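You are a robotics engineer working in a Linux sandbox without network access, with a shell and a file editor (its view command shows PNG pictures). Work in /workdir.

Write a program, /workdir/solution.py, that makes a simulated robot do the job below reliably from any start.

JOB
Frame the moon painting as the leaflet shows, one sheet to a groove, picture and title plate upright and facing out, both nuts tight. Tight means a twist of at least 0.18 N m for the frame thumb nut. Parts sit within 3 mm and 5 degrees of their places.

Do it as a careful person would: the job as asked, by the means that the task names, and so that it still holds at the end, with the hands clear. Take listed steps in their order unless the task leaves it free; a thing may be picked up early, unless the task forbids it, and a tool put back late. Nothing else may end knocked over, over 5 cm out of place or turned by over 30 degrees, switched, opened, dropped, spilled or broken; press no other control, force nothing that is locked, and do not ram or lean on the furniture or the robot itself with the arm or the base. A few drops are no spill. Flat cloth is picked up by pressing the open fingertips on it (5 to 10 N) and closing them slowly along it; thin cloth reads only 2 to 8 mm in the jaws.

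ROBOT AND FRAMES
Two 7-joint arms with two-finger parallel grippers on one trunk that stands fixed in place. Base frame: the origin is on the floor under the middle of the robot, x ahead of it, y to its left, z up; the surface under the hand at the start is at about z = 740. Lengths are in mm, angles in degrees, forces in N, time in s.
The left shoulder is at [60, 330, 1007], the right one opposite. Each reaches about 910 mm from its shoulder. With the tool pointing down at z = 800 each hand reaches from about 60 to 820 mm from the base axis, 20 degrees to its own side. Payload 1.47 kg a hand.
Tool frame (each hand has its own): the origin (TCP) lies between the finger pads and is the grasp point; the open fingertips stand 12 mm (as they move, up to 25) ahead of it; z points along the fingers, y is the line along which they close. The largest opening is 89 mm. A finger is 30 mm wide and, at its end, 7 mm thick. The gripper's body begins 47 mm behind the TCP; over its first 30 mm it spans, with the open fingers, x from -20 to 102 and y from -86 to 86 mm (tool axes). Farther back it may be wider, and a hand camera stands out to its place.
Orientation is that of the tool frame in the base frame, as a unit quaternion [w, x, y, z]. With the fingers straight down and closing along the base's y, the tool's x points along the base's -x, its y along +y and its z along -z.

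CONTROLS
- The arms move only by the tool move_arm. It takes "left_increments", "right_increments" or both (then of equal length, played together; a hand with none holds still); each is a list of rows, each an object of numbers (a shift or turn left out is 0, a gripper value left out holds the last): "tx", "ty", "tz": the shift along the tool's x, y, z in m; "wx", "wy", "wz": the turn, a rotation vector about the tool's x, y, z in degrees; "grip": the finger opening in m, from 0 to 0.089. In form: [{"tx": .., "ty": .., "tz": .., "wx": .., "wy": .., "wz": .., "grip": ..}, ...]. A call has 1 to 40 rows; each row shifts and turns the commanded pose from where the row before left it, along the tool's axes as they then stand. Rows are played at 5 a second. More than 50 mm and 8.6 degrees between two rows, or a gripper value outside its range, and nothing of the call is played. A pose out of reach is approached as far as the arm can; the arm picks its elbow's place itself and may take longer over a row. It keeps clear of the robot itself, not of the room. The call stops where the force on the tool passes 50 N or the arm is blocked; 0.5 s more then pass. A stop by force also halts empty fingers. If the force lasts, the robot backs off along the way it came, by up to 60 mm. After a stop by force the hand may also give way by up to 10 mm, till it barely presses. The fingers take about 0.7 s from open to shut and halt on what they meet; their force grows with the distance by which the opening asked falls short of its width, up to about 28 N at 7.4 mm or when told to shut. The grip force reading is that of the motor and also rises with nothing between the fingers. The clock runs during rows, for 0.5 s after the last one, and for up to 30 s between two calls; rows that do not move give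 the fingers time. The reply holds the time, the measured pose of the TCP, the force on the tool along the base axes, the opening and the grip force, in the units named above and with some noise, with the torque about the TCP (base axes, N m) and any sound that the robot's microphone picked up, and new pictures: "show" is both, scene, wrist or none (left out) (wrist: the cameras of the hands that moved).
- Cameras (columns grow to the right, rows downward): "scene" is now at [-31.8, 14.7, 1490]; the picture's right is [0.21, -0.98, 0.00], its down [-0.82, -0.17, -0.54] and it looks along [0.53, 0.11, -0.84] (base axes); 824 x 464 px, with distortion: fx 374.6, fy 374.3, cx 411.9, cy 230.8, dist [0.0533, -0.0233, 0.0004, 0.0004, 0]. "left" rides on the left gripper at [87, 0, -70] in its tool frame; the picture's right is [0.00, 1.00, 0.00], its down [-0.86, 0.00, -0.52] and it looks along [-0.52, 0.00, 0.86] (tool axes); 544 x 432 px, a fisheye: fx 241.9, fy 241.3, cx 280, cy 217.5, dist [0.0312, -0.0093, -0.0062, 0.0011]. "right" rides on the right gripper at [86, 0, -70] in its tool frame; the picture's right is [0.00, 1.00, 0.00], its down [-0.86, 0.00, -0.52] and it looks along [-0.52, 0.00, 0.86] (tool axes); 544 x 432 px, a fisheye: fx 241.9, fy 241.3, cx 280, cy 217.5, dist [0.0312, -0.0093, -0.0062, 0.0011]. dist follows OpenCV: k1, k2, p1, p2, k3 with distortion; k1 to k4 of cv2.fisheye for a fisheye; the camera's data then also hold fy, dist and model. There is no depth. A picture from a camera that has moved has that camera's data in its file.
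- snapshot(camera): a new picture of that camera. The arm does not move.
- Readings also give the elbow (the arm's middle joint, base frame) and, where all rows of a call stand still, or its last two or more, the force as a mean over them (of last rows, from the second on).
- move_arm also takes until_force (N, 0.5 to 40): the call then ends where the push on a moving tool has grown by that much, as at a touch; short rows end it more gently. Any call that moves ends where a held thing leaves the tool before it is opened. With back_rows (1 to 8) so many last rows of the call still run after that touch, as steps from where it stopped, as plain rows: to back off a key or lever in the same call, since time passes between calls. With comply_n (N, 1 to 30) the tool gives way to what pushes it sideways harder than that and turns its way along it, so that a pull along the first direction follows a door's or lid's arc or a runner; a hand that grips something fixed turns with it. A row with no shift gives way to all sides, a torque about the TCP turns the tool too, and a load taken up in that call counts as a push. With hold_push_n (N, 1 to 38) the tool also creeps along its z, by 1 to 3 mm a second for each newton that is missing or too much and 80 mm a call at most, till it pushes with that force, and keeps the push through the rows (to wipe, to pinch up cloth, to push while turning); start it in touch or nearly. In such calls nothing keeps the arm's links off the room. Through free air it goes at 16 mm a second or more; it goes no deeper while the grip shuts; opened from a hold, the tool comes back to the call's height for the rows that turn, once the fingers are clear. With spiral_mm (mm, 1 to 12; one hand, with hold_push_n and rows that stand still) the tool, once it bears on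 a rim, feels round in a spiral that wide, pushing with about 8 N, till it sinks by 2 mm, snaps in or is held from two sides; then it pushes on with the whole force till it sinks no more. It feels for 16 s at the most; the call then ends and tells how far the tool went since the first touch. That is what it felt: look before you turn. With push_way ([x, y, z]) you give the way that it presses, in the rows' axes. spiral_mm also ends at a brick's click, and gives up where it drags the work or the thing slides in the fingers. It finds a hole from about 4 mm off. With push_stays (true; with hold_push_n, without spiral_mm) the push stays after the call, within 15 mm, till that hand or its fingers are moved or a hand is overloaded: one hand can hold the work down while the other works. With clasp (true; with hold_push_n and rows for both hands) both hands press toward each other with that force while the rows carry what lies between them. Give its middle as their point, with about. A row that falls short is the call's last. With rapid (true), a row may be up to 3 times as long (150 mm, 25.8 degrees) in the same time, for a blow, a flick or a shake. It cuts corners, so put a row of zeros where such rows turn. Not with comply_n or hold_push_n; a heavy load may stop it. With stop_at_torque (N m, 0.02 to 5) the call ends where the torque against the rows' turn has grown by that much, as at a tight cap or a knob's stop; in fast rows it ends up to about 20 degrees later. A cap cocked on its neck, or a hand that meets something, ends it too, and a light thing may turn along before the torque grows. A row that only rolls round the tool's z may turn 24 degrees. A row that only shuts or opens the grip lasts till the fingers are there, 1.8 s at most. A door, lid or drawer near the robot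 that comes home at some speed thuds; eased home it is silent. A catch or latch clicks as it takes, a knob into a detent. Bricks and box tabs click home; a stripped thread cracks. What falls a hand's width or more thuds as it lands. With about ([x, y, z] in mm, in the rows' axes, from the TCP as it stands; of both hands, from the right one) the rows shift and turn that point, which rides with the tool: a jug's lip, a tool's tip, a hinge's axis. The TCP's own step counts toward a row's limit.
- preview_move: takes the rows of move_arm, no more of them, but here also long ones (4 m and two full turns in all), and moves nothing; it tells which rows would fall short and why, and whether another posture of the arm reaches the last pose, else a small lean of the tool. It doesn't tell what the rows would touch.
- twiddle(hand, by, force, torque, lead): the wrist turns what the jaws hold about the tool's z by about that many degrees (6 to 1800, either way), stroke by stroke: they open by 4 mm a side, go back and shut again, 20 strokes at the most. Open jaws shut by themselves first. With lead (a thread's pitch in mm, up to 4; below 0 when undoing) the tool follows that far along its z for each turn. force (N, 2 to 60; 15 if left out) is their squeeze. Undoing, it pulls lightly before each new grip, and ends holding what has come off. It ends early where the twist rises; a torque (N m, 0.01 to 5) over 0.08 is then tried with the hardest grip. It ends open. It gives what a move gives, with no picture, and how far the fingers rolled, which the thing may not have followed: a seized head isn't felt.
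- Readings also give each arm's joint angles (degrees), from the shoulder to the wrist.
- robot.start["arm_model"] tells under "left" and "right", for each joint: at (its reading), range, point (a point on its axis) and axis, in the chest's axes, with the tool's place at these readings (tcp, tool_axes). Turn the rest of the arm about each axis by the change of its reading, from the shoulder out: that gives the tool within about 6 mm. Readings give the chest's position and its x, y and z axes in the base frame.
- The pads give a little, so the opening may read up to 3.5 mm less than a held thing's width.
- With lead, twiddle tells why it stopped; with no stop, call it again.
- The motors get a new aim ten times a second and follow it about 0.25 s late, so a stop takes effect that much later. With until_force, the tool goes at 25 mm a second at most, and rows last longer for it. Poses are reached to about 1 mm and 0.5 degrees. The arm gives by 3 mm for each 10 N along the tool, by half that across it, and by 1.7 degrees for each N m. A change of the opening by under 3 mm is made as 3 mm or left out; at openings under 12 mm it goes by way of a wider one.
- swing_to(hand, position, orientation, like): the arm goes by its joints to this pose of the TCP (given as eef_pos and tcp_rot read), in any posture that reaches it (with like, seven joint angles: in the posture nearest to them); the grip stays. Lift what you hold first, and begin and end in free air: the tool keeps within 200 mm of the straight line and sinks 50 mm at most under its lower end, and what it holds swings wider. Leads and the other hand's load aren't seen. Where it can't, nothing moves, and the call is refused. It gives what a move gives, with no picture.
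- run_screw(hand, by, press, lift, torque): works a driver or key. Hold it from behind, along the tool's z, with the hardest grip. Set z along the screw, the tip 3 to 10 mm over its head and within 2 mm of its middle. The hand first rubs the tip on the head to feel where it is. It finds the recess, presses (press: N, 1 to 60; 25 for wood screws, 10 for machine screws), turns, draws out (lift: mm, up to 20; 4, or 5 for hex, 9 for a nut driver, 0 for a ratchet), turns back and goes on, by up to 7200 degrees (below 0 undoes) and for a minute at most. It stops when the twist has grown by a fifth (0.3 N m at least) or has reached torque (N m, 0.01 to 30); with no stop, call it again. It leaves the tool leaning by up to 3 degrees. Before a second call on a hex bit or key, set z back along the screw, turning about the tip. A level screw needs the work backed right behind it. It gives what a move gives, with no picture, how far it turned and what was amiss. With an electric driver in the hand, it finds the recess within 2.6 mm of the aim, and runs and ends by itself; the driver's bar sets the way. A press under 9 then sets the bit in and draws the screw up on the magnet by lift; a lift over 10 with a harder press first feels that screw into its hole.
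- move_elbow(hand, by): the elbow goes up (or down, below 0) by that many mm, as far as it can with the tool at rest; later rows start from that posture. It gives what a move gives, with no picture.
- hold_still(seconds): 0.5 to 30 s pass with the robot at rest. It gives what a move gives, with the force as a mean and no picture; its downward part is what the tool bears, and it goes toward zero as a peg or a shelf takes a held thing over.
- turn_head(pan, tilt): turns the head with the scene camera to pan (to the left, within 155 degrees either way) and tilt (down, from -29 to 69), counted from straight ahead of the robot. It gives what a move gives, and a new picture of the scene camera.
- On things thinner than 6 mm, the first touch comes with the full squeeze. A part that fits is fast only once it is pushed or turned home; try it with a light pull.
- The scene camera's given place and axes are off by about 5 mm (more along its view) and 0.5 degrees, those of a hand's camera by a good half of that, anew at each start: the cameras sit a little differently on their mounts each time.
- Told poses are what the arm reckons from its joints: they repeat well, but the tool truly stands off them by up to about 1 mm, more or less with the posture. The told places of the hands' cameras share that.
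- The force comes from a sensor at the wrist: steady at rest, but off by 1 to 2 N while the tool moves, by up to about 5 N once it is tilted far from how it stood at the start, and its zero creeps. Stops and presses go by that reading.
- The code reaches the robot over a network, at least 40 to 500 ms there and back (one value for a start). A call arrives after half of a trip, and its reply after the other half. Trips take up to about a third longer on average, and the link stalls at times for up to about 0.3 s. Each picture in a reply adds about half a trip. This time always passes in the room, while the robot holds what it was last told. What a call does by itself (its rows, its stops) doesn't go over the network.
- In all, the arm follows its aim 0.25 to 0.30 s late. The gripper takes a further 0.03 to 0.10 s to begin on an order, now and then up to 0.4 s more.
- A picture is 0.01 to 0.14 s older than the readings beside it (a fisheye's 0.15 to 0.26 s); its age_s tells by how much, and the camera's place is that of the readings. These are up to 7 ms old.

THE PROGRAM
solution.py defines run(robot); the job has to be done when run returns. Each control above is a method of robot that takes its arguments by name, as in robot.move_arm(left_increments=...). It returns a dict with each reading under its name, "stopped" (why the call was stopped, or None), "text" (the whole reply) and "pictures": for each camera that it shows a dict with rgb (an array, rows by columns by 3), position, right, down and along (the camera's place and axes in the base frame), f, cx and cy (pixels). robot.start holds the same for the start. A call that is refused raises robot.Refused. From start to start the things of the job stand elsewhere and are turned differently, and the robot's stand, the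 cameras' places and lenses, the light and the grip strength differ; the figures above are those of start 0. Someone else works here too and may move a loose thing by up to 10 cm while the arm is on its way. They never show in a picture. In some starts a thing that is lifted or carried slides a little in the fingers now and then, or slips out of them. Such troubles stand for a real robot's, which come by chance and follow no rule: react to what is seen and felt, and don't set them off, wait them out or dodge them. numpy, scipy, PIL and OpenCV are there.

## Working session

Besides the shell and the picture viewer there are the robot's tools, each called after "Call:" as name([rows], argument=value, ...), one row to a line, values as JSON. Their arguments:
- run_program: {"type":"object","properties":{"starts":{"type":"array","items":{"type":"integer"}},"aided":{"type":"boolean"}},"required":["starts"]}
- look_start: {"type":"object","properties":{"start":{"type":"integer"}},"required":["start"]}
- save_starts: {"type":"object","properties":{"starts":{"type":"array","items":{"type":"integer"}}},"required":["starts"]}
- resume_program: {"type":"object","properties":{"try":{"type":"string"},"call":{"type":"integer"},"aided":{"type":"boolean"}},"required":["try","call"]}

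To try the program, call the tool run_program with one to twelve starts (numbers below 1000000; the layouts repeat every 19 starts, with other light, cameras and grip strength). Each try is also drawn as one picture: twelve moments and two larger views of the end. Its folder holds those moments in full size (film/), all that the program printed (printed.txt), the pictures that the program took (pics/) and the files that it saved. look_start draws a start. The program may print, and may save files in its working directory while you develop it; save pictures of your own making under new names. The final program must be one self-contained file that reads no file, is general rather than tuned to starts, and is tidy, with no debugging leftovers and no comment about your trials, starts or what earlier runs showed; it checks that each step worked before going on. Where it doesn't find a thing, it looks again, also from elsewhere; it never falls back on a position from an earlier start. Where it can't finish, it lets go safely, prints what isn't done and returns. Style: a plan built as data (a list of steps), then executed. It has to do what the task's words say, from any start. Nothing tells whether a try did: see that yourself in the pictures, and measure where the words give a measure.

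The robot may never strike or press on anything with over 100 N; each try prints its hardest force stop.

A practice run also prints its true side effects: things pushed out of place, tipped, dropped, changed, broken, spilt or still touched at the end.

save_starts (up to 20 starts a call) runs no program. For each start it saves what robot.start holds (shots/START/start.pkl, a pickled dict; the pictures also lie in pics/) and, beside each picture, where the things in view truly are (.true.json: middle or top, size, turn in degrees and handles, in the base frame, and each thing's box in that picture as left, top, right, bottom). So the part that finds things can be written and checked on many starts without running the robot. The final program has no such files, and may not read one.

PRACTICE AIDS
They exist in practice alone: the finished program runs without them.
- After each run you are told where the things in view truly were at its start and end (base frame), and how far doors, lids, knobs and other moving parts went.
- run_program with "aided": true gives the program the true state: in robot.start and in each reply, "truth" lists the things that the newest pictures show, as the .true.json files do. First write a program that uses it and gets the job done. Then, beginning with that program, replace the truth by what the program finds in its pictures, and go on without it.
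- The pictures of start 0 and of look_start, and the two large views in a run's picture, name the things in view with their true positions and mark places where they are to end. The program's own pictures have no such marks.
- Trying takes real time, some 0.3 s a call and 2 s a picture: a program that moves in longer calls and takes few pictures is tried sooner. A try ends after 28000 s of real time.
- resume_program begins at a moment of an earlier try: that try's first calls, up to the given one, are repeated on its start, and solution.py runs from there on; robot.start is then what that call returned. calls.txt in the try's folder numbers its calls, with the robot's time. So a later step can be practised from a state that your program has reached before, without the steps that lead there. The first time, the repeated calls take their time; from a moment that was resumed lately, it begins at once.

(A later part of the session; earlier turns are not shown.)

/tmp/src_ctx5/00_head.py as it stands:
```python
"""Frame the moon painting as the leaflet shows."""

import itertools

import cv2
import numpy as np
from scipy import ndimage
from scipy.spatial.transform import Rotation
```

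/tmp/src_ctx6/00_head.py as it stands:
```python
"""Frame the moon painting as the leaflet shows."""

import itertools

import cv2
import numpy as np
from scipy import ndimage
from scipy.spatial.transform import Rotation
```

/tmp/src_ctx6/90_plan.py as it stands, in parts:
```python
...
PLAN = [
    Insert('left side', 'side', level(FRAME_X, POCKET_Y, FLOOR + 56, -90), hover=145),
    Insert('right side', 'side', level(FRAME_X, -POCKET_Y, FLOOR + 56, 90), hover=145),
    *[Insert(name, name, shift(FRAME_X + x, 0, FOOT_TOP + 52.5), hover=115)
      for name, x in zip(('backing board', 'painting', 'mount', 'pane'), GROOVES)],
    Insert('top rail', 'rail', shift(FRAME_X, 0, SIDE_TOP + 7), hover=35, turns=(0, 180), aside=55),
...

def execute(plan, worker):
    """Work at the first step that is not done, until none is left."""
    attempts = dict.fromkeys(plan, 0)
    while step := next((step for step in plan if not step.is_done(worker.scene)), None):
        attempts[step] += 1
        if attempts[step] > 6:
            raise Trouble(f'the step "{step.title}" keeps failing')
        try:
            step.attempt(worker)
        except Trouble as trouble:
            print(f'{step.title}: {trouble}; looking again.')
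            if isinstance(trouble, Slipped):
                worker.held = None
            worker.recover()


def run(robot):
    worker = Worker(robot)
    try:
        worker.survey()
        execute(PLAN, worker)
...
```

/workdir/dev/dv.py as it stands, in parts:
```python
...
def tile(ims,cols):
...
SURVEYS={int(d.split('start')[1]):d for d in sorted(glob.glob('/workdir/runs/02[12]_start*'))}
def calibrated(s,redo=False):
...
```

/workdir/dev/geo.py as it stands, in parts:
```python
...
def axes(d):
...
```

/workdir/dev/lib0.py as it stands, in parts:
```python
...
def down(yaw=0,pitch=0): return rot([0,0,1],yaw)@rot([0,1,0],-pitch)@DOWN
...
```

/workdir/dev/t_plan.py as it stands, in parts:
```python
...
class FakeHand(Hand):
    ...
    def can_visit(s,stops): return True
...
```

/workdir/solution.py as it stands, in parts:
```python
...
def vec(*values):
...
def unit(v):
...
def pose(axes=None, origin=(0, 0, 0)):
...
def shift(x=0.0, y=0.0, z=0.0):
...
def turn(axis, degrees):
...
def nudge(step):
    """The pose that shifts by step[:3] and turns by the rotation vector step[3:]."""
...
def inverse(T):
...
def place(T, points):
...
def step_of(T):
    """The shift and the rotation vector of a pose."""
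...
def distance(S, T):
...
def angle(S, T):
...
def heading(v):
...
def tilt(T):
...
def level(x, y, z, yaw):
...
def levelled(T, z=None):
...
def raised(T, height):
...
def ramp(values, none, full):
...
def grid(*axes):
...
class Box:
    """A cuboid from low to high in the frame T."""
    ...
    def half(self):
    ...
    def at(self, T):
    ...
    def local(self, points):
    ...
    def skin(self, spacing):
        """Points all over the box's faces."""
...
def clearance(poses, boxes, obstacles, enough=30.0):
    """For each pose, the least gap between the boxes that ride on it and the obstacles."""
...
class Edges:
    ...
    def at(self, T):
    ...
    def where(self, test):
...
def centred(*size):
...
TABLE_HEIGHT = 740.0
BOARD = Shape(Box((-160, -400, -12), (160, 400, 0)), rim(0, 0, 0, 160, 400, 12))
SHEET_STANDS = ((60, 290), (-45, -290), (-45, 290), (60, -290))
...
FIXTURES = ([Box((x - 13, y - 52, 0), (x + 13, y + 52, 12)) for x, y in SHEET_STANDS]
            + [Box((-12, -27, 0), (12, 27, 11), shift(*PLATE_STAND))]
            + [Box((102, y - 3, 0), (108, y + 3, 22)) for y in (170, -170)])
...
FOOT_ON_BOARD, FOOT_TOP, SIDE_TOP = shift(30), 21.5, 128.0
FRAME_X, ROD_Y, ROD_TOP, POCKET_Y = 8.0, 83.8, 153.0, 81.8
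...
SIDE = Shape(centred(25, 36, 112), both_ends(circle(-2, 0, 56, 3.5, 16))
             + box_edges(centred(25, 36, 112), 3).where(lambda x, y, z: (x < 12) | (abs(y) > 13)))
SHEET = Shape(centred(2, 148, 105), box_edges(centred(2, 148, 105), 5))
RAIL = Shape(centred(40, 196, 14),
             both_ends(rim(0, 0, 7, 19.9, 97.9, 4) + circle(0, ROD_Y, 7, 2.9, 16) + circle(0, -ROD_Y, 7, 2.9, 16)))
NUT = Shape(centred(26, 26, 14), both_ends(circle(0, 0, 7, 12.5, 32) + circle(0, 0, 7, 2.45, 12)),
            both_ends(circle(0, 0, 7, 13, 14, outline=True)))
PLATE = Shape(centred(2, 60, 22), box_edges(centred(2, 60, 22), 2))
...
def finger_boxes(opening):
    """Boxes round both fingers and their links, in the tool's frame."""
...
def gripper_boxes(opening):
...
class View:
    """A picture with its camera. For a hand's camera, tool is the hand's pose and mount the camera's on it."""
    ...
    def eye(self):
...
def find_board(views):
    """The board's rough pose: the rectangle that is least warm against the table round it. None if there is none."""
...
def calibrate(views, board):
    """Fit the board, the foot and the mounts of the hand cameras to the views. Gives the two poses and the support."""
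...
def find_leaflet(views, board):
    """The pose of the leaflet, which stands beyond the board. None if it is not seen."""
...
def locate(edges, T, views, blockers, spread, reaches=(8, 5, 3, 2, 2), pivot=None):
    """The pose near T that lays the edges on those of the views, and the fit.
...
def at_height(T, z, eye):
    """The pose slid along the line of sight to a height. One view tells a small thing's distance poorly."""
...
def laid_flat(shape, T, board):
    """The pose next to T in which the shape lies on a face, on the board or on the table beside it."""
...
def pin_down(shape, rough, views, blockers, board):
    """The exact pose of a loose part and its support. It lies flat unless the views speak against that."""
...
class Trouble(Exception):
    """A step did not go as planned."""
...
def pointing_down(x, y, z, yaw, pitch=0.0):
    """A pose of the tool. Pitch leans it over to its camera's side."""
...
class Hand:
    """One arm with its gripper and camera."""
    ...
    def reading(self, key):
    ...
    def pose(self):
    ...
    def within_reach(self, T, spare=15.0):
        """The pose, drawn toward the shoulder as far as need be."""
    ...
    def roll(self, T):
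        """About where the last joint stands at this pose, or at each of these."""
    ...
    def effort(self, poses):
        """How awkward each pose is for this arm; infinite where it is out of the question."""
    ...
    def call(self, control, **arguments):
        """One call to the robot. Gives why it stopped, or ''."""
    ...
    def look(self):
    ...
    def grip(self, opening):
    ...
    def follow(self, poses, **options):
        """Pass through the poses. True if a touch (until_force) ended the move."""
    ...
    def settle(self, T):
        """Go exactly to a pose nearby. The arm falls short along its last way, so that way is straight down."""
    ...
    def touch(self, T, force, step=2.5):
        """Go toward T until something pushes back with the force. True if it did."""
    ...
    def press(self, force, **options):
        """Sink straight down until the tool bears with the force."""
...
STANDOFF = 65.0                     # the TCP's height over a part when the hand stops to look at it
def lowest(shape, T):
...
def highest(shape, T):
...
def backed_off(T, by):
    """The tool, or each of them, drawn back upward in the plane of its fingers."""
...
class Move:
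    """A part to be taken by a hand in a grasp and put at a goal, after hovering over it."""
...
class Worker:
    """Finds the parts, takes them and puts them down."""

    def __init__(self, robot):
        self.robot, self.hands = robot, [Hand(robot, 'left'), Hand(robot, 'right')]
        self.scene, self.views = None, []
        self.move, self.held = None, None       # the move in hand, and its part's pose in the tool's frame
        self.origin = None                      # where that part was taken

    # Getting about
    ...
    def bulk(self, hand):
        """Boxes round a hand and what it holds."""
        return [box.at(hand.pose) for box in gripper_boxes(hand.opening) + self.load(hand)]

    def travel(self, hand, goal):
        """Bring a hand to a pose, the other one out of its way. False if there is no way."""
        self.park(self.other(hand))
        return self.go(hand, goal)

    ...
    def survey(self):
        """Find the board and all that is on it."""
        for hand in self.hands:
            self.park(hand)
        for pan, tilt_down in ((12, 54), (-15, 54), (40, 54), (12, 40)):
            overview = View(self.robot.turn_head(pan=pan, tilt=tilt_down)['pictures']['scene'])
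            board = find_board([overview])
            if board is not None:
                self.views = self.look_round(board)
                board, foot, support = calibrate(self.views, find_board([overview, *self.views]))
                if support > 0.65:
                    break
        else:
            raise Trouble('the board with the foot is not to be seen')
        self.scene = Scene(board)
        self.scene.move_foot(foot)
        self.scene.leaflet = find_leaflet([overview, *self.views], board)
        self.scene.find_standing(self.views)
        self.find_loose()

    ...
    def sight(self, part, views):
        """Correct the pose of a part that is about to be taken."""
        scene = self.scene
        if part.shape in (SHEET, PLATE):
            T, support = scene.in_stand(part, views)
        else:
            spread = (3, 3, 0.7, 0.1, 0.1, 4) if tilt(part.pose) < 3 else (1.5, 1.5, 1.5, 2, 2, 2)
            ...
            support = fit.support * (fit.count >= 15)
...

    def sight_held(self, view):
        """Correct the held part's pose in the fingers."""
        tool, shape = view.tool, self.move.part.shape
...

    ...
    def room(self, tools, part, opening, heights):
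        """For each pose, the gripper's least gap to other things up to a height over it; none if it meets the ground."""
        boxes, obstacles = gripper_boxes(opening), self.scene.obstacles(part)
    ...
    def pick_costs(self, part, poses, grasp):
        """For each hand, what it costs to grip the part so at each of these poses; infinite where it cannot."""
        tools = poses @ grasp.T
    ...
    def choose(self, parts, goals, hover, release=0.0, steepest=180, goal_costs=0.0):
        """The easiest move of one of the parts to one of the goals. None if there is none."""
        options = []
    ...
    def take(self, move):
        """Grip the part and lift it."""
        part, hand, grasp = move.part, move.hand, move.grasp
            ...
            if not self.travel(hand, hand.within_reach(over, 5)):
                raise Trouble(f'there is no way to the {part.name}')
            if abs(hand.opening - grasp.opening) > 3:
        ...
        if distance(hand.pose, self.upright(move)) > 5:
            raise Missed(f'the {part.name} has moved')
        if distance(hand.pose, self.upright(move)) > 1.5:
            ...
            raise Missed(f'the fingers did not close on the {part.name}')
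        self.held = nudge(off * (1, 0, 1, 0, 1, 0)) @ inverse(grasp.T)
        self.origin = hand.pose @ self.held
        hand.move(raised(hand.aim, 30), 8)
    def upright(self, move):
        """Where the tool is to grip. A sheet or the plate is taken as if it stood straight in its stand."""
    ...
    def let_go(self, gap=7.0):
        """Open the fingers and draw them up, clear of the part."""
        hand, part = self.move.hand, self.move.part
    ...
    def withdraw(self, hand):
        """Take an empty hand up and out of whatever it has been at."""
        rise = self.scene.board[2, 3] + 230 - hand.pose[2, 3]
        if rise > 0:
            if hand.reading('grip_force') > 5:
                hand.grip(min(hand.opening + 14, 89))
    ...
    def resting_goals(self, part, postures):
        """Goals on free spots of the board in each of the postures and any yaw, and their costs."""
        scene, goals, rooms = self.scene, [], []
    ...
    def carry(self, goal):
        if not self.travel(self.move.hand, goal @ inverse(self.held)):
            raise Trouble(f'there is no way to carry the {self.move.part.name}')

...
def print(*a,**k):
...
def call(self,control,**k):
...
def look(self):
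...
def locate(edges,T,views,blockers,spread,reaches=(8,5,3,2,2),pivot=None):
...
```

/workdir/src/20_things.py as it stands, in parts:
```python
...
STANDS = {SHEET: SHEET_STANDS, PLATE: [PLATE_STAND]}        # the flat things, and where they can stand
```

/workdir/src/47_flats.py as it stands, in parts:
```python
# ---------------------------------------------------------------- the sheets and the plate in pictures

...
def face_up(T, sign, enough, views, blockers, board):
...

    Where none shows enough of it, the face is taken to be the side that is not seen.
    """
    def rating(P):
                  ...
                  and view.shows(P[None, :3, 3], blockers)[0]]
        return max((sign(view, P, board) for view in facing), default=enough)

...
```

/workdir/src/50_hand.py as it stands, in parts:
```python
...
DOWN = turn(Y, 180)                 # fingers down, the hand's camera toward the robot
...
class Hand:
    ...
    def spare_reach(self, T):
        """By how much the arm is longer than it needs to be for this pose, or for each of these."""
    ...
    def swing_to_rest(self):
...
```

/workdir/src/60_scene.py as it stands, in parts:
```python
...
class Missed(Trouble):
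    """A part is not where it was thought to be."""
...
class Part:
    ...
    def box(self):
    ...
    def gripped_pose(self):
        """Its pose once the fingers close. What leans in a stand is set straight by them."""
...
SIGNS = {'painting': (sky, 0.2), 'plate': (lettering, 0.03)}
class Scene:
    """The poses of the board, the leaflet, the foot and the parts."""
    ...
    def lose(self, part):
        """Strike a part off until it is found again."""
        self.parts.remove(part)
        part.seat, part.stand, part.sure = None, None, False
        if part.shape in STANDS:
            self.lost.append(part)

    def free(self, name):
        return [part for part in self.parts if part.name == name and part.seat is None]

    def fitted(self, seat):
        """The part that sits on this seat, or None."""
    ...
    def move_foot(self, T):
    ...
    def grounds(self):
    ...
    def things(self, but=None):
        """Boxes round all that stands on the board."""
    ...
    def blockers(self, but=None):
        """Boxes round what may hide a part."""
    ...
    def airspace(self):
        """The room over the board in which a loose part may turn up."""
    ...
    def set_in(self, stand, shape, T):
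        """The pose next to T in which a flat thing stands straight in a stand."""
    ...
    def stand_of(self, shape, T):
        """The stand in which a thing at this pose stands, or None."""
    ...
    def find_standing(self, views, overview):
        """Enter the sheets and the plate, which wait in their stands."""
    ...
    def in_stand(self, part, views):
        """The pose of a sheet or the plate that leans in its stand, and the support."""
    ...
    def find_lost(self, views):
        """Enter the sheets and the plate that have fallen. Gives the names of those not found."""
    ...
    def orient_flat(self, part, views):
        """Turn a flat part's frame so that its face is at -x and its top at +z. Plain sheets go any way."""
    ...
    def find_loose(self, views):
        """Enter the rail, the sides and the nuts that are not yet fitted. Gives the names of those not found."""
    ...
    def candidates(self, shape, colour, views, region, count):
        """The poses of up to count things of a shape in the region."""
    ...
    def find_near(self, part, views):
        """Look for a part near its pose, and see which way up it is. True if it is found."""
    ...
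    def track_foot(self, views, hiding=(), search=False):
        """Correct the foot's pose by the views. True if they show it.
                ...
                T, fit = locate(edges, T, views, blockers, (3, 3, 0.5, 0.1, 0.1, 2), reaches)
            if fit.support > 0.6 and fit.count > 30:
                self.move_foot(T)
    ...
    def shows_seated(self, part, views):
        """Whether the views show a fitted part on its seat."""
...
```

```bash
cd /workdir && python3 - <<'E'
p='/workdir/src/60_scene.py';s=open(p).read()
s=s.replace("if fit.support > 0.6 and fit.count > 30:","if fit.support > 0.45 + 5 / max(fit.count, 1):")
s=s.replace('''        self.parts.remove(part)
        found = self.candidates(part.shape, colour, views, centred(70, 70, 40).at(pose(None, part.pose[:3, 3])), 1)
        self.parts.append(part)
''','''        self.parts.remove(part)
        found = self.candidates(part.shape, colour, views, centred(70, 70, 40).at(pose(None, part.pose[:3, 3])), 1)
        self.parts.append(part)
        if not found:
            T, support = pin_down(part.shape, part.pose, views, self.blockers(part), self.board)
            found = [T] * (support > 0.65)
''')
open(p,'w').write(s)
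p='/workdir/src/47_flats.py';s=open(p).read()
s=s.replace('''    Where none shows enough of it, the face is taken to be the side that is not seen.
''','''    Where none shows enough of it, the face is taken to be the side that is not seen, and not upright.
''').replace("default=enough)","default=enough - P[2, 2] / 1000)")
open(p,'w').write(s)
E
cat > src/70_job.py <<'E'
# ---------------------------------------------------------------- the worker

# Poses over the board from which the left hand looks at it: x, y, z, yaw, pitch. The right hand's are mirrored.
SURVEY = ((-30, 270, 270, 70, 0), (110, 240, 280, 165, 0), (10, 120, 240, 265, 0), (-70, 60, 250, 180, -20),
          (-70, -10, 260, 95, 20), (110, -10, 280, 30, 0))
# How a part may have slid in the fingers: along the tool's x and z, and about its y.
SLIDES = ((0, 0, 0), (0, 5, 0), (0, 0, 6), (0, 0, -6), (5, 0, 0), (-5, 0, 0), (0, 6, 12), (0, 6, -12))
# How far off a held part may be: along and about the tool's axes. A sheet is seen edge on.
LOOSENESS = {SHEET: (0.01, 1.5, 0.01, 0.4, 0.01, 0.4), PLATE: (2, 0.3, 1.5, 0.2, 1.5, 0.2)}


class Worker:
    """Finds the parts, takes them and puts them down."""

    def __init__(self, robot):
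        self.robot, self.hands = robot, [Hand(robot, 'left'), Hand(robot, 'right')]
        self.scene = None
        self.move, self.held = None, None       # the move in hand, and its part's pose in the tool's frame
        self.refuge = None                      # where that part can be put if the move comes to nothing

    # Getting about

    def load(self, hand):
        return [self.move.part.shape.at(self.held)] if self.held is not None and self.move.hand is hand else []

    def other(self, hand):
        return self.hands[hand is self.hands[0]]

    def bulk(self, hand):
        """Boxes round a hand and what it holds."""
        return [box.at(hand.pose) for box in gripper_boxes(hand.opening) + self.load(hand)]

    def travel(self, hand, goal):
        """Bring a hand to a pose, the other one out of its way. False if there is no way."""
        self.park(self.other(hand))
        return self.go(hand, goal)

    def go(self, hand, goal):
        if self.scene is None:
            return hand.travel(goal, [Box((-2000, -2000, 0), (2000, 2000, TABLE_HEIGHT + 180))])
        obstacles = self.scene.obstacles(None if self.held is None else self.move.part) + self.scene.grounds()
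        return hand.travel(goal, obstacles + self.bulk(self.other(hand)), self.scene.airspace(), self.load(hand))

    def park(self, hand):
        if distance(hand.pose, hand.rest) > 30 and not self.go(hand, hand.rest):
            hand.move(hand.within_reach(raised(hand.pose, max(hand.rest[2, 3] - hand.pose[2, 3], 0))))
            hand.swing_to_rest()
        elif hand.wound_up:
            hand.swing_to_rest()

    def withdraw(self, hand):
        """Take an empty hand up and out of whatever it has been at."""
        rise = self.scene.board[2, 3] + 230 - hand.pose[2, 3]
        if rise > 0:
            if hand.opening > 0.8 and hand.reading('grip_force') > 5:
                hand.grip(min(hand.opening + 14, 89))
            hand.move(hand.within_reach(backed_off(hand.aim, rise), 3), 15)

    # Looking

    def look_round(self, board, change=0.0):
        """Views of the board from both hands' cameras. With a change they are taken from other places."""
        views = []
        for hand in self.hands:
            for x, y, z, yaw, pitch in SURVEY:
                goal = board @ pointing_down(x - change, y * hand.sign, z + change, (yaw + change) * hand.sign, pitch)
                if self.travel(hand, hand.within_reach(goal)):
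                    if hand.opening < 80:
                        hand.grip(89)
                    views.append(hand.look())
        return views

    def survey(self):
        """Find the board and all that is on it."""
        for hand in self.hands:
            self.park(hand)
        for pan, tilt_down in ((12, 54), (-15, 54), (40, 54), (12, 40)):
            overview = View(self.robot.turn_head(pan=pan, tilt=tilt_down)['pictures']['scene'])
            board = find_board([overview])
            if board is not None:
                views = self.look_round(board)
                board, foot, support = calibrate(views, find_board([overview, *views]))
                if support > 0.65:
                    break
        else:
            raise Trouble('the board with the foot is not to be seen')
        self.scene = Scene(board)
        self.scene.move_foot(foot)
        self.scene.leaflet = find_leaflet([overview, *views], board)
        self.scene.find_standing(views, overview)
        self.find_parts(views)

    def find_parts(self, views):
        """Find what is not yet fitted, with more views from elsewhere while something is missing."""
        for change in (25, 50, None):
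            if not self.scene.find_lost(views) + self.scene.find_loose(views) or not change:
                break
            views = views + self.look_round(self.scene.board, change)

    def look_at(self, part):
        """Views of a part from close by and from four sides."""
        views, flat = [], part.shape in STANDS
        x, y, top = *part.pose[:2, 3], highest(part.shape, part.pose)
        for yaw in heading(part.pose[:3, int(abs(part.pose[2, 0]) > 0.7)]) + vec(0, 180, 90, 270):
            poses = np.array([pointing_down(x, y, top + height, yaw, pitch) @ shift(x=back) for height in (60, 100, 140)
                              for pitch in (0, 20, -20) for back in (0, -60, 50)[:2 + flat]])
            sights = (poses @ self.hands[0].mount.told)[:, :3, 3] - part.pose[:3, 3]
            extra = np.array([distance(T, part.pose) / 40 for T in poses]) - 6 * flat * np.abs(unit(sights) @ part.pose[:3, 0])
            extra[clearance(poses, gripper_boxes(89), self.scene.obstacles()) < 20] = np.inf
            costs = np.array([hand.effort(poses) + extra for hand in self.hands])
            for number, n in zip(*np.unravel_index(np.argsort(costs, axis=None)[:4], costs.shape)):
                if costs[number, n] < np.inf and self.travel(self.hands[number], poses[n]):
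                    self.hands[number].grip(89)
                    views.append(self.hands[number].look())
                    break
        if not views:
            raise Trouble(f'the {part.name} cannot be looked at')
        return views

    def inspect(self, part):
        """Find a part's exact pose and which way up it is."""
        if not self.scene.find_near(part, self.look_at(part)):
            raise Missed(part)
        part.sure = True

    def confirm(self, part, hand):
        """Make sure that a part is on its seat: by the hand that is over it, else from all sides."""
        if not (self.scene.shows_seated(part, [hand.look()]) or self.scene.shows_seated(part, self.look_at(part))):
            raise Missed(part, 'is not on its seat')

    def sight(self, part, views):
        """Correct the pose of a part that is about to be taken."""
        if part.stand:
            T, support = self.scene.in_stand(part, views)
        else:
            spread = (3, 3, 0.7, 0.1, 0.1, 4) if tilt(part.pose) < 3 else (1.5, 1.5, 1.5, 2, 2, 2)
            reaches = (5, 3, 2, 2) if part.shape in STANDS else (10, 7, 4, 3, 2, 2)
            T, fit = locate(part.shape.edges, part.pose, views[-1:], self.scene.blockers(part), spread, reaches)
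            support = fit.support * (fit.count >= 15)
            if part.shape is NUT:
                T = at_height(T, part.pose[2, 3], views[-1].eye)
        if support < (0.3 if part.shape in STANDS else 0.5):
            raise Missed(part)
        part.pose = T

    def sight_held(self, view):
        """Correct the held part's pose in the fingers."""
        tool, shape = view.tool, self.move.part.shape
        pivot, hiding = tool @ shift(z=15), self.scene.blockers(self.move.part)
        spread, best = LOOSENESS.get(shape, (2, 1, 1.5, 0.2, 1.5, 0.2)), (0.0, None)
        for x, z, by in SLIDES[:1] if shape in (SHEET, NUT) else SLIDES:
            start = pivot @ nudge((x, 0, z, 0, by, 0)) @ inverse(pivot) @ tool @ self.held
            T, fit = locate(shape.edges, start, [view], hiding, spread, (10, 7, 4, 3, 2, 2), pivot)
            if fit.support > best[0] + 0.15:
                best = (fit.support, T)
            if best[0] > 0.65:
                break
        support, T = best
        if support > 0.4:
            self.held = inverse(tool) @ (at_height(T, (tool @ self.held)[2, 3], view.eye) if shape is NUT else T)

    # Choosing how to take a part

    def room(self, tools, part, opening, heights):
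        """For each pose, the gripper's least gap to other things up to a height over it; none if it meets the ground."""
        boxes, obstacles = gripper_boxes(opening), self.scene.obstacles(part)
        room = 30.0 * (clearance(tools, boxes, self.scene.grounds(), 2.0) > 1.2)
        for share in np.linspace(0, 1, 6):
            if (still := room > 0).any():
                gaps = clearance(backed_off(tools, share * heights)[still], boxes, obstacles, 15.0)
                room[still] = np.minimum(room[still], gaps)
        return room

    def pick_costs(self, part, poses, grasp):
        """For each hand, what it costs to grip the part so at each of these poses; infinite where it cannot."""
        tools = poses @ grasp.entry
        if tools[:, 2, 2].min() > -0.45:
            return np.full((2, len(poses)), np.inf)
        standoffs = highest(part.shape, poses) + STANDOFF - tools[:, 2, 3]
        costs = np.array([np.maximum(hand.effort(tools), hand.effort(backed_off(tools, standoffs))) for hand in self.hands])
        if (within := costs.min(0) < np.inf).any():
            room = self.room(tools[within], part, grasp.opening, standoffs[within])
            costs[:, within] += np.where(room > 3, 4 * ramp(room, 12, 3), np.inf)
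        return costs + grasp.cost + 3 * np.abs(tools[:, 2, 1])

    def choose(self, parts, grasps, goals, hover, release=0.0, goal_costs=0.0):
        """The easiest move of one of the parts to one of the goals. None if there is none."""
        for hand in self.hands:
            if hand.wound_up:
                self.park(hand)
        options = []
        for part, grasp in itertools.product(parts, grasps if len(goals) else ()):
            for hand, cost in zip(self.hands, self.pick_costs(part, part.gripped_pose[None], grasp)[:, 0]):
                if cost < np.inf:
                    ends = goals @ grasp.T
                    costs = cost + goal_costs + np.maximum(hand.effort(ends), hand.effort(raised(ends, hover)))
                    options += [(costs[n], Move(part, hand, grasp, goals[n], hover))
                                for n in np.argsort(costs)[:12] if costs[n] < np.inf]
        options.sort(key=lambda option: option[0])
        clear = (move for _, move in options
                 if self.room(raised(move.goal @ move.grasp.T, release)[None], move.part, move.grasp.width + 14, 60) > 4)
        return next((move for move in itertools.islice(clear, 40) if move.hand.can_visit(move.stops)), None)

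    # Taking and letting go

    def take(self, move):
        """Grip the part and lift it."""
        part, hand, grasp = move.part, move.hand, move.grasp
        self.move = move
        self.approach(move)
        off = step_of(inverse(hand.pose) @ move.pick)
        if grasp.feels and hand.touch(raised(hand.aim, -8), 2, 1):
            hand.follow([raised(hand.aim, 1)])
        hand.grip(0)
        least = grasp.width - min(3.5, grasp.width / 2)
        if not least < hand.opening < grasp.span + 2.5:
            raise Missed(part, 'did not come between the fingers')
        hand.least_opening = least / 2
        self.held = nudge(off * (1, 0, 1, 0, 1, 0)) @ inverse(grasp.T)
        self.refuge = move.goal if part.shape in STANDS and not part.stand else hand.pose @ self.held
        lift, part.stand = move.lift, None
        hand.move(raised(hand.aim, lift), 8)

    def approach(self, move):
        """Bring the open fingers round the part, looking at it on the way."""
        part, hand, grasp, views = move.part, move.hand, move.grasp, []
        if abs(hand.opening - grasp.opening) > 3 and hand.pose[2, 3] > self.scene.board[2, 3] + 200:
            hand.grip(grasp.opening)
        for aside in (-60, 0) if part.shape is SHEET and part.stand else (0,):
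            over = shift(*aside * self.scene.board[:3, 0]) @ backed_off(move.pick, move.standoff)
            if not self.travel(hand, hand.within_reach(over, 5)):
                raise Trouble(f'there is no way to the {part.name}')
            if abs(hand.opening - grasp.opening) > 3:
                hand.grip(grasp.opening)
            views.append(hand.look())
        self.sight(part, views)
        hand.settle(backed_off(move.pick, move.standoff - 25))
        if hand.touch(move.pick, 5, 4) and distance(hand.pose, move.pick) > 3:
            raise Missed(part, 'is not free to be gripped')
        if part.shape is not SHEET:
            self.sight(part, [hand.look()])
        if distance(hand.pose, move.pick) > 5:
            raise Missed(part, 'has moved')
        if distance(hand.pose, move.pick) > 1.5:
            hand.touch(move.pick, 5)

    def carry(self, goal):
        if not self.travel(self.move.hand, goal @ inverse(self.held)):
            raise Trouble(f'there is no way to carry the {self.move.part.name}')

    def let_go(self):
        """Open the fingers and draw them up, clear of the part."""
        hand, part = self.move.hand, self.move.part
        part.pose, self.held = hand.pose @ self.held, None
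        hand.grip(min(self.move.grasp.width + (12 if part.shape is SHEET else 14), 89))
        rise = highest(part.shape, part.pose) - hand.pose[2, 3] + 60
        hand.move(hand.within_reach(backed_off(hand.aim, rise), 3), 12)

    def put_down(self, goal):
        """Put the held part down at a goal other than its seat."""
        hand, part = self.move.hand, self.move.part
        stand = self.scene.stand_of(part.shape, goal)
        self.carry(raised(goal, 30))
        view = hand.look()
        self.sight_held(view)
        if stand:
            self.slot_in(stand, self.scene.set_in(stand, part.shape, goal), view)
        else:
            hand.settle(raised(goal, 12) @ inverse(self.held))
            hand.touch(raised(hand.aim, -18), 3, 2)
        part.sure = False
        self.let_go()

    def slot_in(self, stand, goal, view):
        """Lower the held sheet or plate into a stand: feel the top of its blocks, then try for the slot."""
        hand, slot = self.move.hand, self.scene.board @ stand.T
        hiding = self.scene.things(self.move.part)[len(FIXTURES):] + [box.at(hand.pose) for box in self.load(hand)]
        seen, fit = locate(stand.edges, slot, [view], hiding, (2, 2, 0.5, 0.1, 0.1, 0.3), (5, 3, 2, 2))
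        if fit.support > 0.5:
            goal = seen @ inverse(slot) @ goal

        def sinks_to(across):
            above = shift(*across * slot[:3, 0]) @ raised(goal, stand.depth + 8) @ inverse(self.held)
            hand.settle(above)
            hand.touch(raised(above, -stand.depth - 18), 3, 1.5)
            return hand.pose[2, 3]

        top = sinks_to(6)
        for across in (0, 0.7, -0.7, 1.4, -1.4, 2.1, -2.1, 2.8, -2.8):
            if sinks_to(across) < top - stand.depth / 2:
                break

    # Setting right a part that cannot be fitted as it is

    def resting_goals(self, part, postures):
        """Goals on free spots of the board in each of the postures and any yaw, and their costs."""
        scene, goals, rooms = self.scene, [], []
        spots = place(scene.board, grid(np.arange(-130, 131, 20), np.arange(-370, 371, 20), [0]).reshape(-1, 3))
        for posture, yaw in itertools.product(postures, range(0, 360, 30)):
            poses = np.tile(level(0, 0, -lowest(part.shape, posture), yaw) @ posture, (len(spots), 1, 1))
            corners = place(poses[0], part.shape.outline.points) + spots[:, None]
            poses[:, :3, 3] += spots
            room = clearance(poses, [part.shape], scene.obstacles(part), 70.0)
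            room *= (np.abs(BOARD.at(scene.board).local(corners))[..., :2] < BOARD.high[:2] - 8).all((1, 2))
            for _ in range(6):
                if room.max() > 15:
                    goals.append(poses[room.argmax()])
                    rooms.append(room.max())
                    room[np.linalg.norm(spots - spots[room.argmax()], axis=1) < 70] = 0
        goals = np.reshape(goals, (-1, 4, 4))
        rested = np.array([laid_flat(part.shape, T, scene.board) for T in goals]).reshape(-1, 4, 4)
        onward = [self.pick_costs(part, rested, grasp).min(0) for grasp in FITTING[part.shape] if grasp.cost < 2.3]
        return goals, 2 * ramp(np.array(rooms), 70, 15) + np.min(onward, axis=0)

    def stowing_goals(self, part, turns):
        """Goals for a sheet or the plate from which that many quarter turns are left to do, and their costs."""
        scene, shape, goals = self.scene, part.shape, []
        if shape is PLATE and turns == 1:
            tops = [scene.board @ box.middle @ shift(z=box.half[2] + 1) for stand in SHEET_STANDS for box in stand.boxes]
            goals = [top @ turn(Z, yaw) @ turn(Y, face) for top in tops for yaw in range(0, 360, 90) for face in (90, -90)]
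        elif turns < 2 or part.name in SIGNS:
            rolls = {90 * turns, -90 * turns % 360} | (set() if part.name in SIGNS else {90 * turns + 180})
            goals = [scene.set_in(stand, shape, scene.board @ stand.T @ turn(Z, yaw) @ turn(X, roll))
                     for stand in STANDS[shape] for yaw in (0, 180) for roll in rolls]
        goals = np.reshape(goals, (-1, 4, 4))
        goals = goals[clearance(raised(goals, 15), [shape], scene.obstacles(part)) > 2] if len(goals) else goals
        return goals, 3.0 * (part.name in SIGNS) * (goals[:, :3, 0] @ scene.board[:3, 0] < -0.5)

    def set_right(self, part):
        """Move a part: to where it is ready to be fitted if that can be done, else nearer to that."""
        if part.shape in STANDS:
            choices = (self.stowing_goals(part, turns) for turns in range(3))
        else:
            others = {NUT: [turn(Y, 30) @ turn(Z, yaw) for yaw in range(0, 360, 45)], RAIL: [turn(X, 180)],
                      SIDE: [turn(Y, 90) @ turn(Z, yaw) for yaw in range(0, 360, 90)]}
            choices = (self.resting_goals(part, postures) for postures in ([np.eye(4)], others[part.shape]))
        for goals, costs in choices:
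            if move := self.choose([part], MOVING[part.shape], goals, 30, goal_costs=costs):
                self.take(move)
                self.put_down(move.goal)
                return
        raise Missed(part, 'cannot be taken where it is')

    # Mishaps

    def take_note(self, trouble):
        """Strike off the part that a trouble shows to be gone."""
        if isinstance(trouble, Slipped) and self.held is not None:
            self.move.part.pose, self.held = self.move.hand.pose @ self.held, None
            self.scene.lose(self.move.part)
        elif isinstance(trouble, Missed):
            self.scene.lose(trouble.part)

    def put_back(self):
        """Put down what is still held: in its refuge, or else on whatever is under it."""
        try:
            self.put_down(self.refuge)
        except Trouble as trouble:
            if isinstance(trouble, Slipped) or self.held is None:
                raise
            self.move.hand.touch(raised(self.move.hand.aim, -400), 3, 5)
            self.move.part.sure = False
            self.let_go()

    def recover(self):
        """After a mishap: empty the hands, get them out and look for everything anew."""
        if self.held is not None:
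            self.put_back()
        for hand in self.hands:
            self.withdraw(hand)
        views = self.look_round(self.scene.board)
        self.scene.track_foot(views, search=True)
        self.find_parts(views)

    def finish(self):
        """Put down what is still held, and take the hands away."""
        actions = [self.put_back] * (self.held is not None) + [functools.partial(self.park, hand) for hand in self.hands]
        for action in actions:
            try:
                action()
            except Trouble as trouble:
                self.take_note(trouble)
                print(f'While clearing the hands: {trouble}.')


E
cat > src/80_steps.py <<'E'
# ---------------------------------------------------------------- the steps

# Shifts of the aim from one try to the next, across the frame and along it.
RETRIES = ((0, 0), (0, 0), (0.9, 0), (-0.9, 0), (0, 1.2), (0, -1.2), (1.5, 0), (-1.5, 0))
# Those for a nut, along the tool's x and y.
NUT_RETRIES = ((0, 0), (-1.4, 0), (1.4, 0), (-0.7, 1.2), (0.7, -1.2), (-0.7, -1.2), (0.7, 1.2), (-2.6, 0), (2.6, 0))
THREAD = 6.0                        # how far a nut has to be screwed down


class Insert:
    """A step: lower a part onto its seat on the foot.

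    hover is the height over the seat at which it is lined up. aside is how far behind that the hand has to be
    for its camera to see the frame past the part.
    """

    def __init__(self, title, name, seat, hover, turns=(0,), aside=0.0):
        self.title, self.name, self.seat = title, name, seat
        self.hover, self.turns, self.aside = hover, turns, aside

    def is_done(self, scene):
        return scene.fitted(self.seat) is not None

    def attempt(self, worker):
        scene, parts = worker.scene, worker.scene.free(self.name)
        if not parts:
            raise Trouble(f'no {self.name} is to be seen')
        for part in parts:
            if not part.sure:
                worker.inspect(part)
        shape, goals = parts[0].shape, np.array([scene.foot @ self.seat @ turn(Z, yaw) for yaw in self.turns])
        ready = [part for part in parts if part.ready]
        move = worker.choose(ready, FITTING[shape], goals, self.hover, release=24 * (shape is SHEET))
        if move is None:
            worker.set_right(parts[0])
            return
        seat = inverse(scene.foot) @ move.goal
        worker.take(move)
        worker.carry(raised(scene.foot @ shift(self.aside) @ seat, self.hover))
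        try:
            self.fit(worker, seat)
            worker.let_go()
        except Slipped:
            if self.height(worker, seat) > self.hover - 8:
                raise
            worker.held = None      # it was on its way in, and may have dropped onto its seat
            worker.withdraw(move.hand)
        move.part.seat = seat
        scene.move_foot(scene.foot)
        worker.confirm(move.part, move.hand)

    def fit(self, worker, seat):
        """Try for the seat, with the aim shifted from try to try."""
        hand, shape, felt = worker.move.hand, worker.move.part.shape, 0.0
        for x, y in NUT_RETRIES if shape is NUT else RETRIES:
            self.line_up(worker, seat)
            free = hand.wrench
            if shape is NUT:
                x, y, _ = (inverse(worker.scene.foot) @ hand.pose)[:3, :3] @ (x, y, 0)
            if self.lower(worker, shift(x, felt or y) @ seat):
                return
            if shape is SHEET:
                felt = np.clip(felt - np.clip(self.bearing_point(worker, free) / 50, -1.4, 1.4), -4.2, 4.2)
        hand.move(raised(hand.aim, self.hover - self.height(worker, seat)), 8)
        raise Trouble(f'the {self.name} does not go in')

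    def line_up(self, worker, seat):
        """Bring the held part over its seat, by pictures that show both."""
        scene, hand = worker.scene, worker.move.hand
        if self.height(worker, seat) < self.hover - 3:
            hand.move(raised(hand.aim, self.hover - self.height(worker, seat)), 8)
        for tried in range(4):
            wanted = raised(scene.foot @ shift(self.aside) @ seat, self.hover) @ inverse(worker.held)
            if tried and distance(hand.aim, wanted) < 2.5 and angle(hand.aim, wanted) < 1:
                break
            hand.settle(wanted)
            view = hand.look()
            if not scene.track_foot([view], [box.at(hand.pose) for box in worker.load(hand)], search=True):
                raise Trouble('the frame is not where it was')
            worker.sight_held(view)
        if self.aside:
            hand.settle(raised(scene.foot @ seat, self.hover) @ inverse(worker.held))

    def height(self, worker, seat):
        """How far the held part is above its seat."""
        return (worker.move.hand.pose @ worker.held - worker.scene.foot @ seat)[2, 3]

    def lower(self, worker, seat):
        """Lower the held part to where it can be let go. False if it is stopped before that."""
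        hand, shape = worker.move.hand, worker.move.part.shape
        goal, force = worker.scene.foot @ seat @ inverse(worker.held), 3.5
        release, slack = 0.0, 4.0 if shape is RAIL else 2.5
        if shape is SHEET:
            tips = min(box.at(inverse(worker.held)).skin(50)[:, 2].min() for box in finger_boxes(14))
            release = SHEET.high[2] - tips + 2
        for _ in range(4):
            heights = np.arange(release - 2.5 * (shape is not SHEET), self.height(worker, seat), 3)[::-1]
            hand.follow([raised(goal, height) for height in heights], until_force=force)
            height = self.height(worker, seat)
            if height - release < slack:
                return True
            bottom = seat[2, 3] + height + shape.low[2]
            if shape is PLATE or shape is SHEET and bottom > SIDE_TOP - 8:
                break
            if bottom > ROD_TOP - 14:
                hand.press(8)
                if shape is not NUT and self.height(worker, seat) > height - 1.5:
                    hand.press(6, spiral_mm=2.5)
                if shape is NUT or self.height(worker, seat) < slack:
                    return self.height(worker, seat) < slack
                goal = shift(*0.6 * (hand.pose @ worker.held - goal @ worker.held)[:2, 3]) @ goal
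            elif force == 10:
                break
            force = 10
        return False

    def bearing_point(self, worker, free):
        """Where along the frame the held part bears on it. free is the wrench without any touch."""
        hand, foot = worker.move.hand, worker.scene.foot
        for _ in range(5):
            hand.follow([raised(hand.aim, -0.7)] * 2)
            if (push := hand.wrench - free)[2] > 1.6:
                return 1000 * push[3:] @ foot[:3, 0] / push[2] + (inverse(foot) @ hand.pose)[1, 3]
        return 0.0


class Tighten:
    """A step: screw down the nut that sits on a rod."""

    def __init__(self, title, seat):
        self.title, self.seat = title, seat

    def is_done(self, scene):
        return scene.fitted(self.seat).tight

    def attempt(self, worker):
        nut = worker.scene.fitted(self.seat)
        hand = self.surround(worker, nut)
        for _ in range(5):
            if stopped := hand.call('twiddle', hand=hand.name, by=1300, force=15, torque=0.25, lead=1.0):
                break
        nut.seat = raised(nut.seat, self.seat[2, 3] - nut.seat[2, 3])
        worker.scene.move_foot(worker.scene.foot)
        nut.tight = 'rose to the torque' in stopped
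        hand.grip(44)
        hand.move(raised(hand.aim, 35))
        worker.confirm(nut, hand)

    def surround(self, worker, nut):
        """Bring the open fingers of the better placed hand round the nut. Gives that hand."""
        poses = np.array([levelled(nut.pose) @ pointing_down(0, 0, 20.5, yaw) for yaw in range(0, 360, 15)])
        costs = np.array([hand.effort(raised(poses, 35)) + np.abs(hand.roll(poses)) / 90 for hand in worker.hands])
        number, yaw = np.unravel_index(costs.argmin(), costs.shape)
        hand, goal = worker.hands[number], poses[yaw]
        if not worker.travel(hand, raised(goal, 35)):
            raise Trouble('the nut is out of reach')
        hand.grip(44)
        hand.settle(raised(goal, 20))
        view = hand.look()
        worker.scene.track_foot([view])
        T, fit = locate(NUT.edges, nut.pose, [view], [], (2, 2, 2, 0.1, 0.1, 1))
        goal[:2, 3] = (at_height(T, nut.pose[2, 3], view.eye) if fit.support > 0.5 else nut.pose)[:2, 3]
        hand.follow([raised(goal, height) for height in range(18, -1, -3)], until_force=5)
        return hand


E
python3 - <<'E'
p='/workdir/src/90_plan.py';s=open(p).read()
a,b=s.index('def execute'),s.index('def run')
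s=s[:a]+'''def execute(plan, worker):
    """Work at the first step that is not done, until none is left. After a trouble, recover first."""
    attempts, upset = dict.fromkeys(plan, 0), False
    while step := next((step for step in plan if not step.is_done(worker.scene)), None):
        attempts[step] += 1
        if attempts[step] > 20:
            raise Trouble(f'the step "{step.title}" keeps failing')
        try:
            if upset:
                worker.recover()
            else:
                step.attempt(worker)
            upset = False
        except Trouble as trouble:
            print(f'{step.title}: {trouble}; looking again.')
            worker.take_note(trouble)
            upset = True


'''+s[b:]
open(p,'w').write(s)
p='/workdir/src/00_head.py';s=open(p).read()
s=s.replace('import itertools','import functools\nimport itertools');open(p,'w').write(s)
p='/workdir/src/60_scene.py';s=open(p).read()
s=s.replace("part.seat, part.stand, part.sure = None, None, False","part.seat, part.stand, part.sure, part.tight = None, None, False, False");open(p,'w').write(s)
p='/workdir/src/70_job.py';s=open(p).read()
s=s.replace('''        self.held = nudge(off * (1, 0, 1, 0, 1, 0)) @ inverse(grasp.T)
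''','''        self.held = nudge(off * (1, 0, 1, 0, 1, 0)) @ inverse(grasp.T) @ shift(z=0.8 * (part.shape is NUT))
''');open(p,'w').write(s)
E
cat dev/t_plan.py; time dev/build.sh; time python3 -c "
exec(open('/workdir/solution.py').read())
print({k.half.tolist().__str__():(len(FITTING[k]),len(MOVING[k])) for k in FITTING})"
```

```text
from dv import *
import time
class FakeHand(Hand):
    def __init__(s,name):
        s.name=name;s.sign=1 if name=='left' else -1;s.shoulder=vec(60,330*s.sign,1007)
        s.rest=shift(*s.shoulder)@pointing_down(220,240*s.sign,90,130*s.sign)
    def can_visit(s,stops): return True
def show(tag,m):
    if m is None: print('   %-14s NONE'%tag);return
    st=np.array(m.stops)
    print('   %-14s %-5s pitch %3d w %2d op %2d cost %.1f tilt %2.0f->%2.0f spare %3.0f roll %4.0f->%4.0f'%(tag,m.hand.name,m.grasp.pitch,m.grasp.width,m.grasp.opening,m.grasp.cost,tilt(st[1]@DOWN),tilt(st[3]@DOWN),m.hand.spare_reach(st).min(),m.hand.roll(st[1]),m.hand.roll(st[3])),(inverse(sc.board)@m.goal)[:3,3].round() if 'right' == tag[:5] and 'set' in tag else '')
for s in (map(int,sys.argv[1:]) if sys.argv[1:] else SURVEYS):
    c=calibrated(s);V,B,F,tr=c['V'],c['B'],c['F'],c['tr'];t0=time.time()
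    w=Worker.__new__(Worker);w.hands=[FakeHand('left'),FakeHand('right')];w.held=None
    sc=w.scene=Scene(B);sc.move_foot(F);sc.leaflet=find_leaflet(V+[c['scene']],B);sc.find_standing(V)
    print(s,s%19,'missing',sc.find_loose(V),'unsure',[p.name for p in sc.parts if not p.sure],'%.0fs'%(time.time()-t0))
    class Stop(Exception): pass
    def take(m): raise Stop(m)
    def choose(parts,*a,w=w,**k):
        m=Worker.choose(w,parts,*a,**k)
        if m is None and 0:
            P=sorted(w.picks(parts[0]),key=lambda o:o[2])
            print('     no move for',parts[0].name,(inverse(B)@parts[0].pose)[:3,3].round(),'axis',parts[0].pose[:3,2],len(P),sorted({(h.name[0],g.pitch,g.width) for h,g,c in P})[:14])
        return m
    w.choose=choose
    w.take=take;w.inspect=lambda p:None
    for step in PLAN:
        if not isinstance(step,Insert): continue
        for k in range(4):
            t0=time.time()
            try: step.attempt(w)
            except Stop as e: m=e.args[0]
            except Trouble as e: print('   ',step.title,e);break
            direct=m.hover==step.hover
            st=np.array(m.stops)
            if not direct or m.grasp.pitch not in(0,30) or m.grasp.cost or m.hand.spare_reach(st).min()<30 or m.grasp.pitch==30 and step.name!='plate' or time.time()-t0>3: show(step.title if direct else 'right set',m)
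            if time.time()-t0>3: print('      %.0fs'%(time.time()-t0))
            m.part.pose=m.goal
            if direct: m.part.seat=inverse(F)@m.goal;break
            if m.part.shape is NUT: m.part.pose=laid_flat(NUT,m.goal,B)
2045 solution.py
{'[12.5, 18.0, 56.0]': (308, 788), '[1.0, 74.0, 52.5]': (14, 1248), '[20.0, 98.0, 7.0]': (60, 60), '[13.0, 13.0, 7.0]': (720, 1008), '[1.0, 30.0, 11.0]': (2, 868)}
real	0m0.081s
user	0m0.067s
sys	0m0.012s

real	0m0.967s
user	0m1.038s
sys	0m0.060s
```

```bash
cd /workdir && python3 - <<'E'
p='/workdir/src/80_steps.py';s=open(p).read()
s=s.replace('''            self.fit(worker, seat)
            worker.let_go()
        except''','''            self.fit(worker, seat)
        except''').replace('''            worker.withdraw(move.hand)
        move.part.seat''','''            worker.withdraw(move.hand)
        else:
            worker.let_go()
        move.part.seat''')
open(p,'w').write(s)
E
cat > dev/fake.py <<'E'
from dv import *
import time
class FakeHand(Hand):
    wound_up=False
    def __init__(s,name):
        s.name=name;s.sign=1 if name=='left' else -1;s.shoulder=vec(60,330*s.sign,1007)
        s.rest=shift(*s.shoulder)@pointing_down(220,240*s.sign,90,130*s.sign)
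    def can_visit(s,stops): return True
class Stop(Exception): pass
def fake_worker(sc):
    w=Worker.__new__(Worker);w.hands=[FakeHand('left'),FakeHand('right')];w.held=None;w.scene=sc
    def take(m): raise Stop(m)
    w.take=take;w.inspect=lambda p:None
    return w
def desc(m,B):
    st=np.array(m.stops)
    return '%s w%d op%.0f c%.1f lean %.0f>%.0f sp%.0f roll %.0f>%.0f to %s t%.0f'%(m.hand.name[0],m.grasp.width,m.grasp.opening,m.grasp.cost,tilt(st[1]@DOWN),tilt(st[-1]@DOWN),m.hand.spare_reach(st).min(),m.hand.roll(st[1]),m.hand.roll(st[-1]),(inverse(B)@m.goal)[:3,3].round().astype(int).tolist(),tilt(m.goal))
def chain(w,step,n=5):
    "moves until the step's part is fitted"
    sc=w.scene;out=[]
    for k in range(n):
        try: step.attempt(w)
        except Stop as e: m=e.args[0]
        except Trouble as e: out.append(str(e));return out,False
        out.append(m);m.part.pose=m.goal;m.part.stand=sc.stand_of(m.part.shape,m.goal)
        if m.hover==step.hover: m.part.seat=inverse(sc.foot)@m.goal;return out,True
        if m.part.shape is NUT: m.part.pose=laid_flat(NUT,m.goal,sc.board)
        if m.part.shape is SHEET and m.part.name!='painting': sc.orient_flat(m.part,[])
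    return out,False
def scene_of(s):
    f='/workdir/dev/scene_%d.pkl'%s;c=calibrated(s);sc=Scene(c['B']);sc.move_foot(c['F']);sc.find_standing(c['V'],c['scene'])
    if not os.path.exists(f):
        sc.leaflet=find_leaflet(c['V']+[c['scene']],c['B']);sc.find_loose(c['V'])
        pickle.dump((sc.leaflet,[(p.name,p.pose) for p in sc.parts if p.shape not in STANDS]),open(f,'wb'))
    else:
        sc.leaflet,ps=pickle.load(open(f,'rb'));sc.parts+=[Part(n,dict(side=SIDE,rail=RAIL,nut=NUT)[n],T) for n,T in ps]
    return sc
E
cat > dev/t_plan.py <<'E'
from fake import *
for s in (map(int,sys.argv[1:]) if sys.argv[1:] else SURVEYS):
    sc=scene_of(s);w=fake_worker(sc);print(s,s%19,[p.name[:4]+'?'*(not p.sure) for p in sc.parts[:5]],flush=True)
    for step in PLAN:
        if isinstance(step,Insert):
            t0=time.time();ms,ok=chain(w,step)
            if len(ms)>1 or not ok: print('   ',step.title,ok,' | '.join(m if isinstance(m,str) else desc(m,sc.board) for m in ms[:-1] if ok or 1),'' if ok else ms[-1],'%.0fs'%(time.time()-t0))
E
cd dev; python3 -c "
from dv import *
print(*SURVEYS)" > /tmp/ids; ids=($(cat /tmp/ids)); (python3 t_plan.py ${ids[@]:0:10} > /tmp/a.txt 2>&1 & python3 t_plan.py ${ids[@]:10} > /tmp/b.txt 2>&1; wait); cat /tmp/a.txt /tmp/b.txt | cut -c1-220
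```

```text
19 0 ['back', 'pane', 'moun', 'pain', 'plat?']
    right side True r w36 op60 c1.4 lean 45>45 sp306 roll 130>-104 to [-130, -370, 56] t0  3s
20 1 ['back', 'pane', 'moun', 'pain', 'plat?']
21 2 ['back', 'pane', 'moun', 'pain', 'plat?']
    right side True r w36 op60 c1.4 lean 45>45 sp34 roll -49>-107 to [-130, -370, 56] t0  3s
23 4 ['back', 'pane', 'moun', 'pain', 'plat?']
24 5 ['back', 'pane', 'moun', 'pain', 'plat?']
25 6 ['back', 'pane', 'moun', 'pain', 'plat?']
    right nut True l w26 op46 c1.4 lean 45>15 sp85 roll 72>-104 to [-130, 90, 13] t30  30s
26 7 ['back', 'pane', 'moun', 'pain', 'plat?']
    right side True l w25 op49 c2.9 lean 75>15 sp-70 roll -159>-33 to [-130, -330, 18] t90 | r w25 op49 c1.5 lean 45>45 sp-100 roll 45>-86 to [-130, -370, 56] t0  6s
27 8 ['back', 'pane', 'moun', 'pain', 'plat?']
    right side True l w36 op60 c0.0 lean 105>15 sp304 roll -57>-105 to [-130, 250, 12] t90  3s
30 11 ['back', 'pane', 'moun', 'pain', 'plat?']
33 14 ['back', 'pane', 'moun', 'pain', 'plat?']
34 15 ['back', 'pane', 'moun', 'pain', 'plat?']
35 16 ['back', 'pane', 'moun', 'pain', 'plat?']
    right side True r w25 op49 c3.6 lean 105>15 sp-170 roll -144>112 to [-130, -330, 18] t90 | r w25 op49 c1.5 lean 45>45 sp-50 roll -143>-17 to [-130, -370, 56] t0  6s
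```

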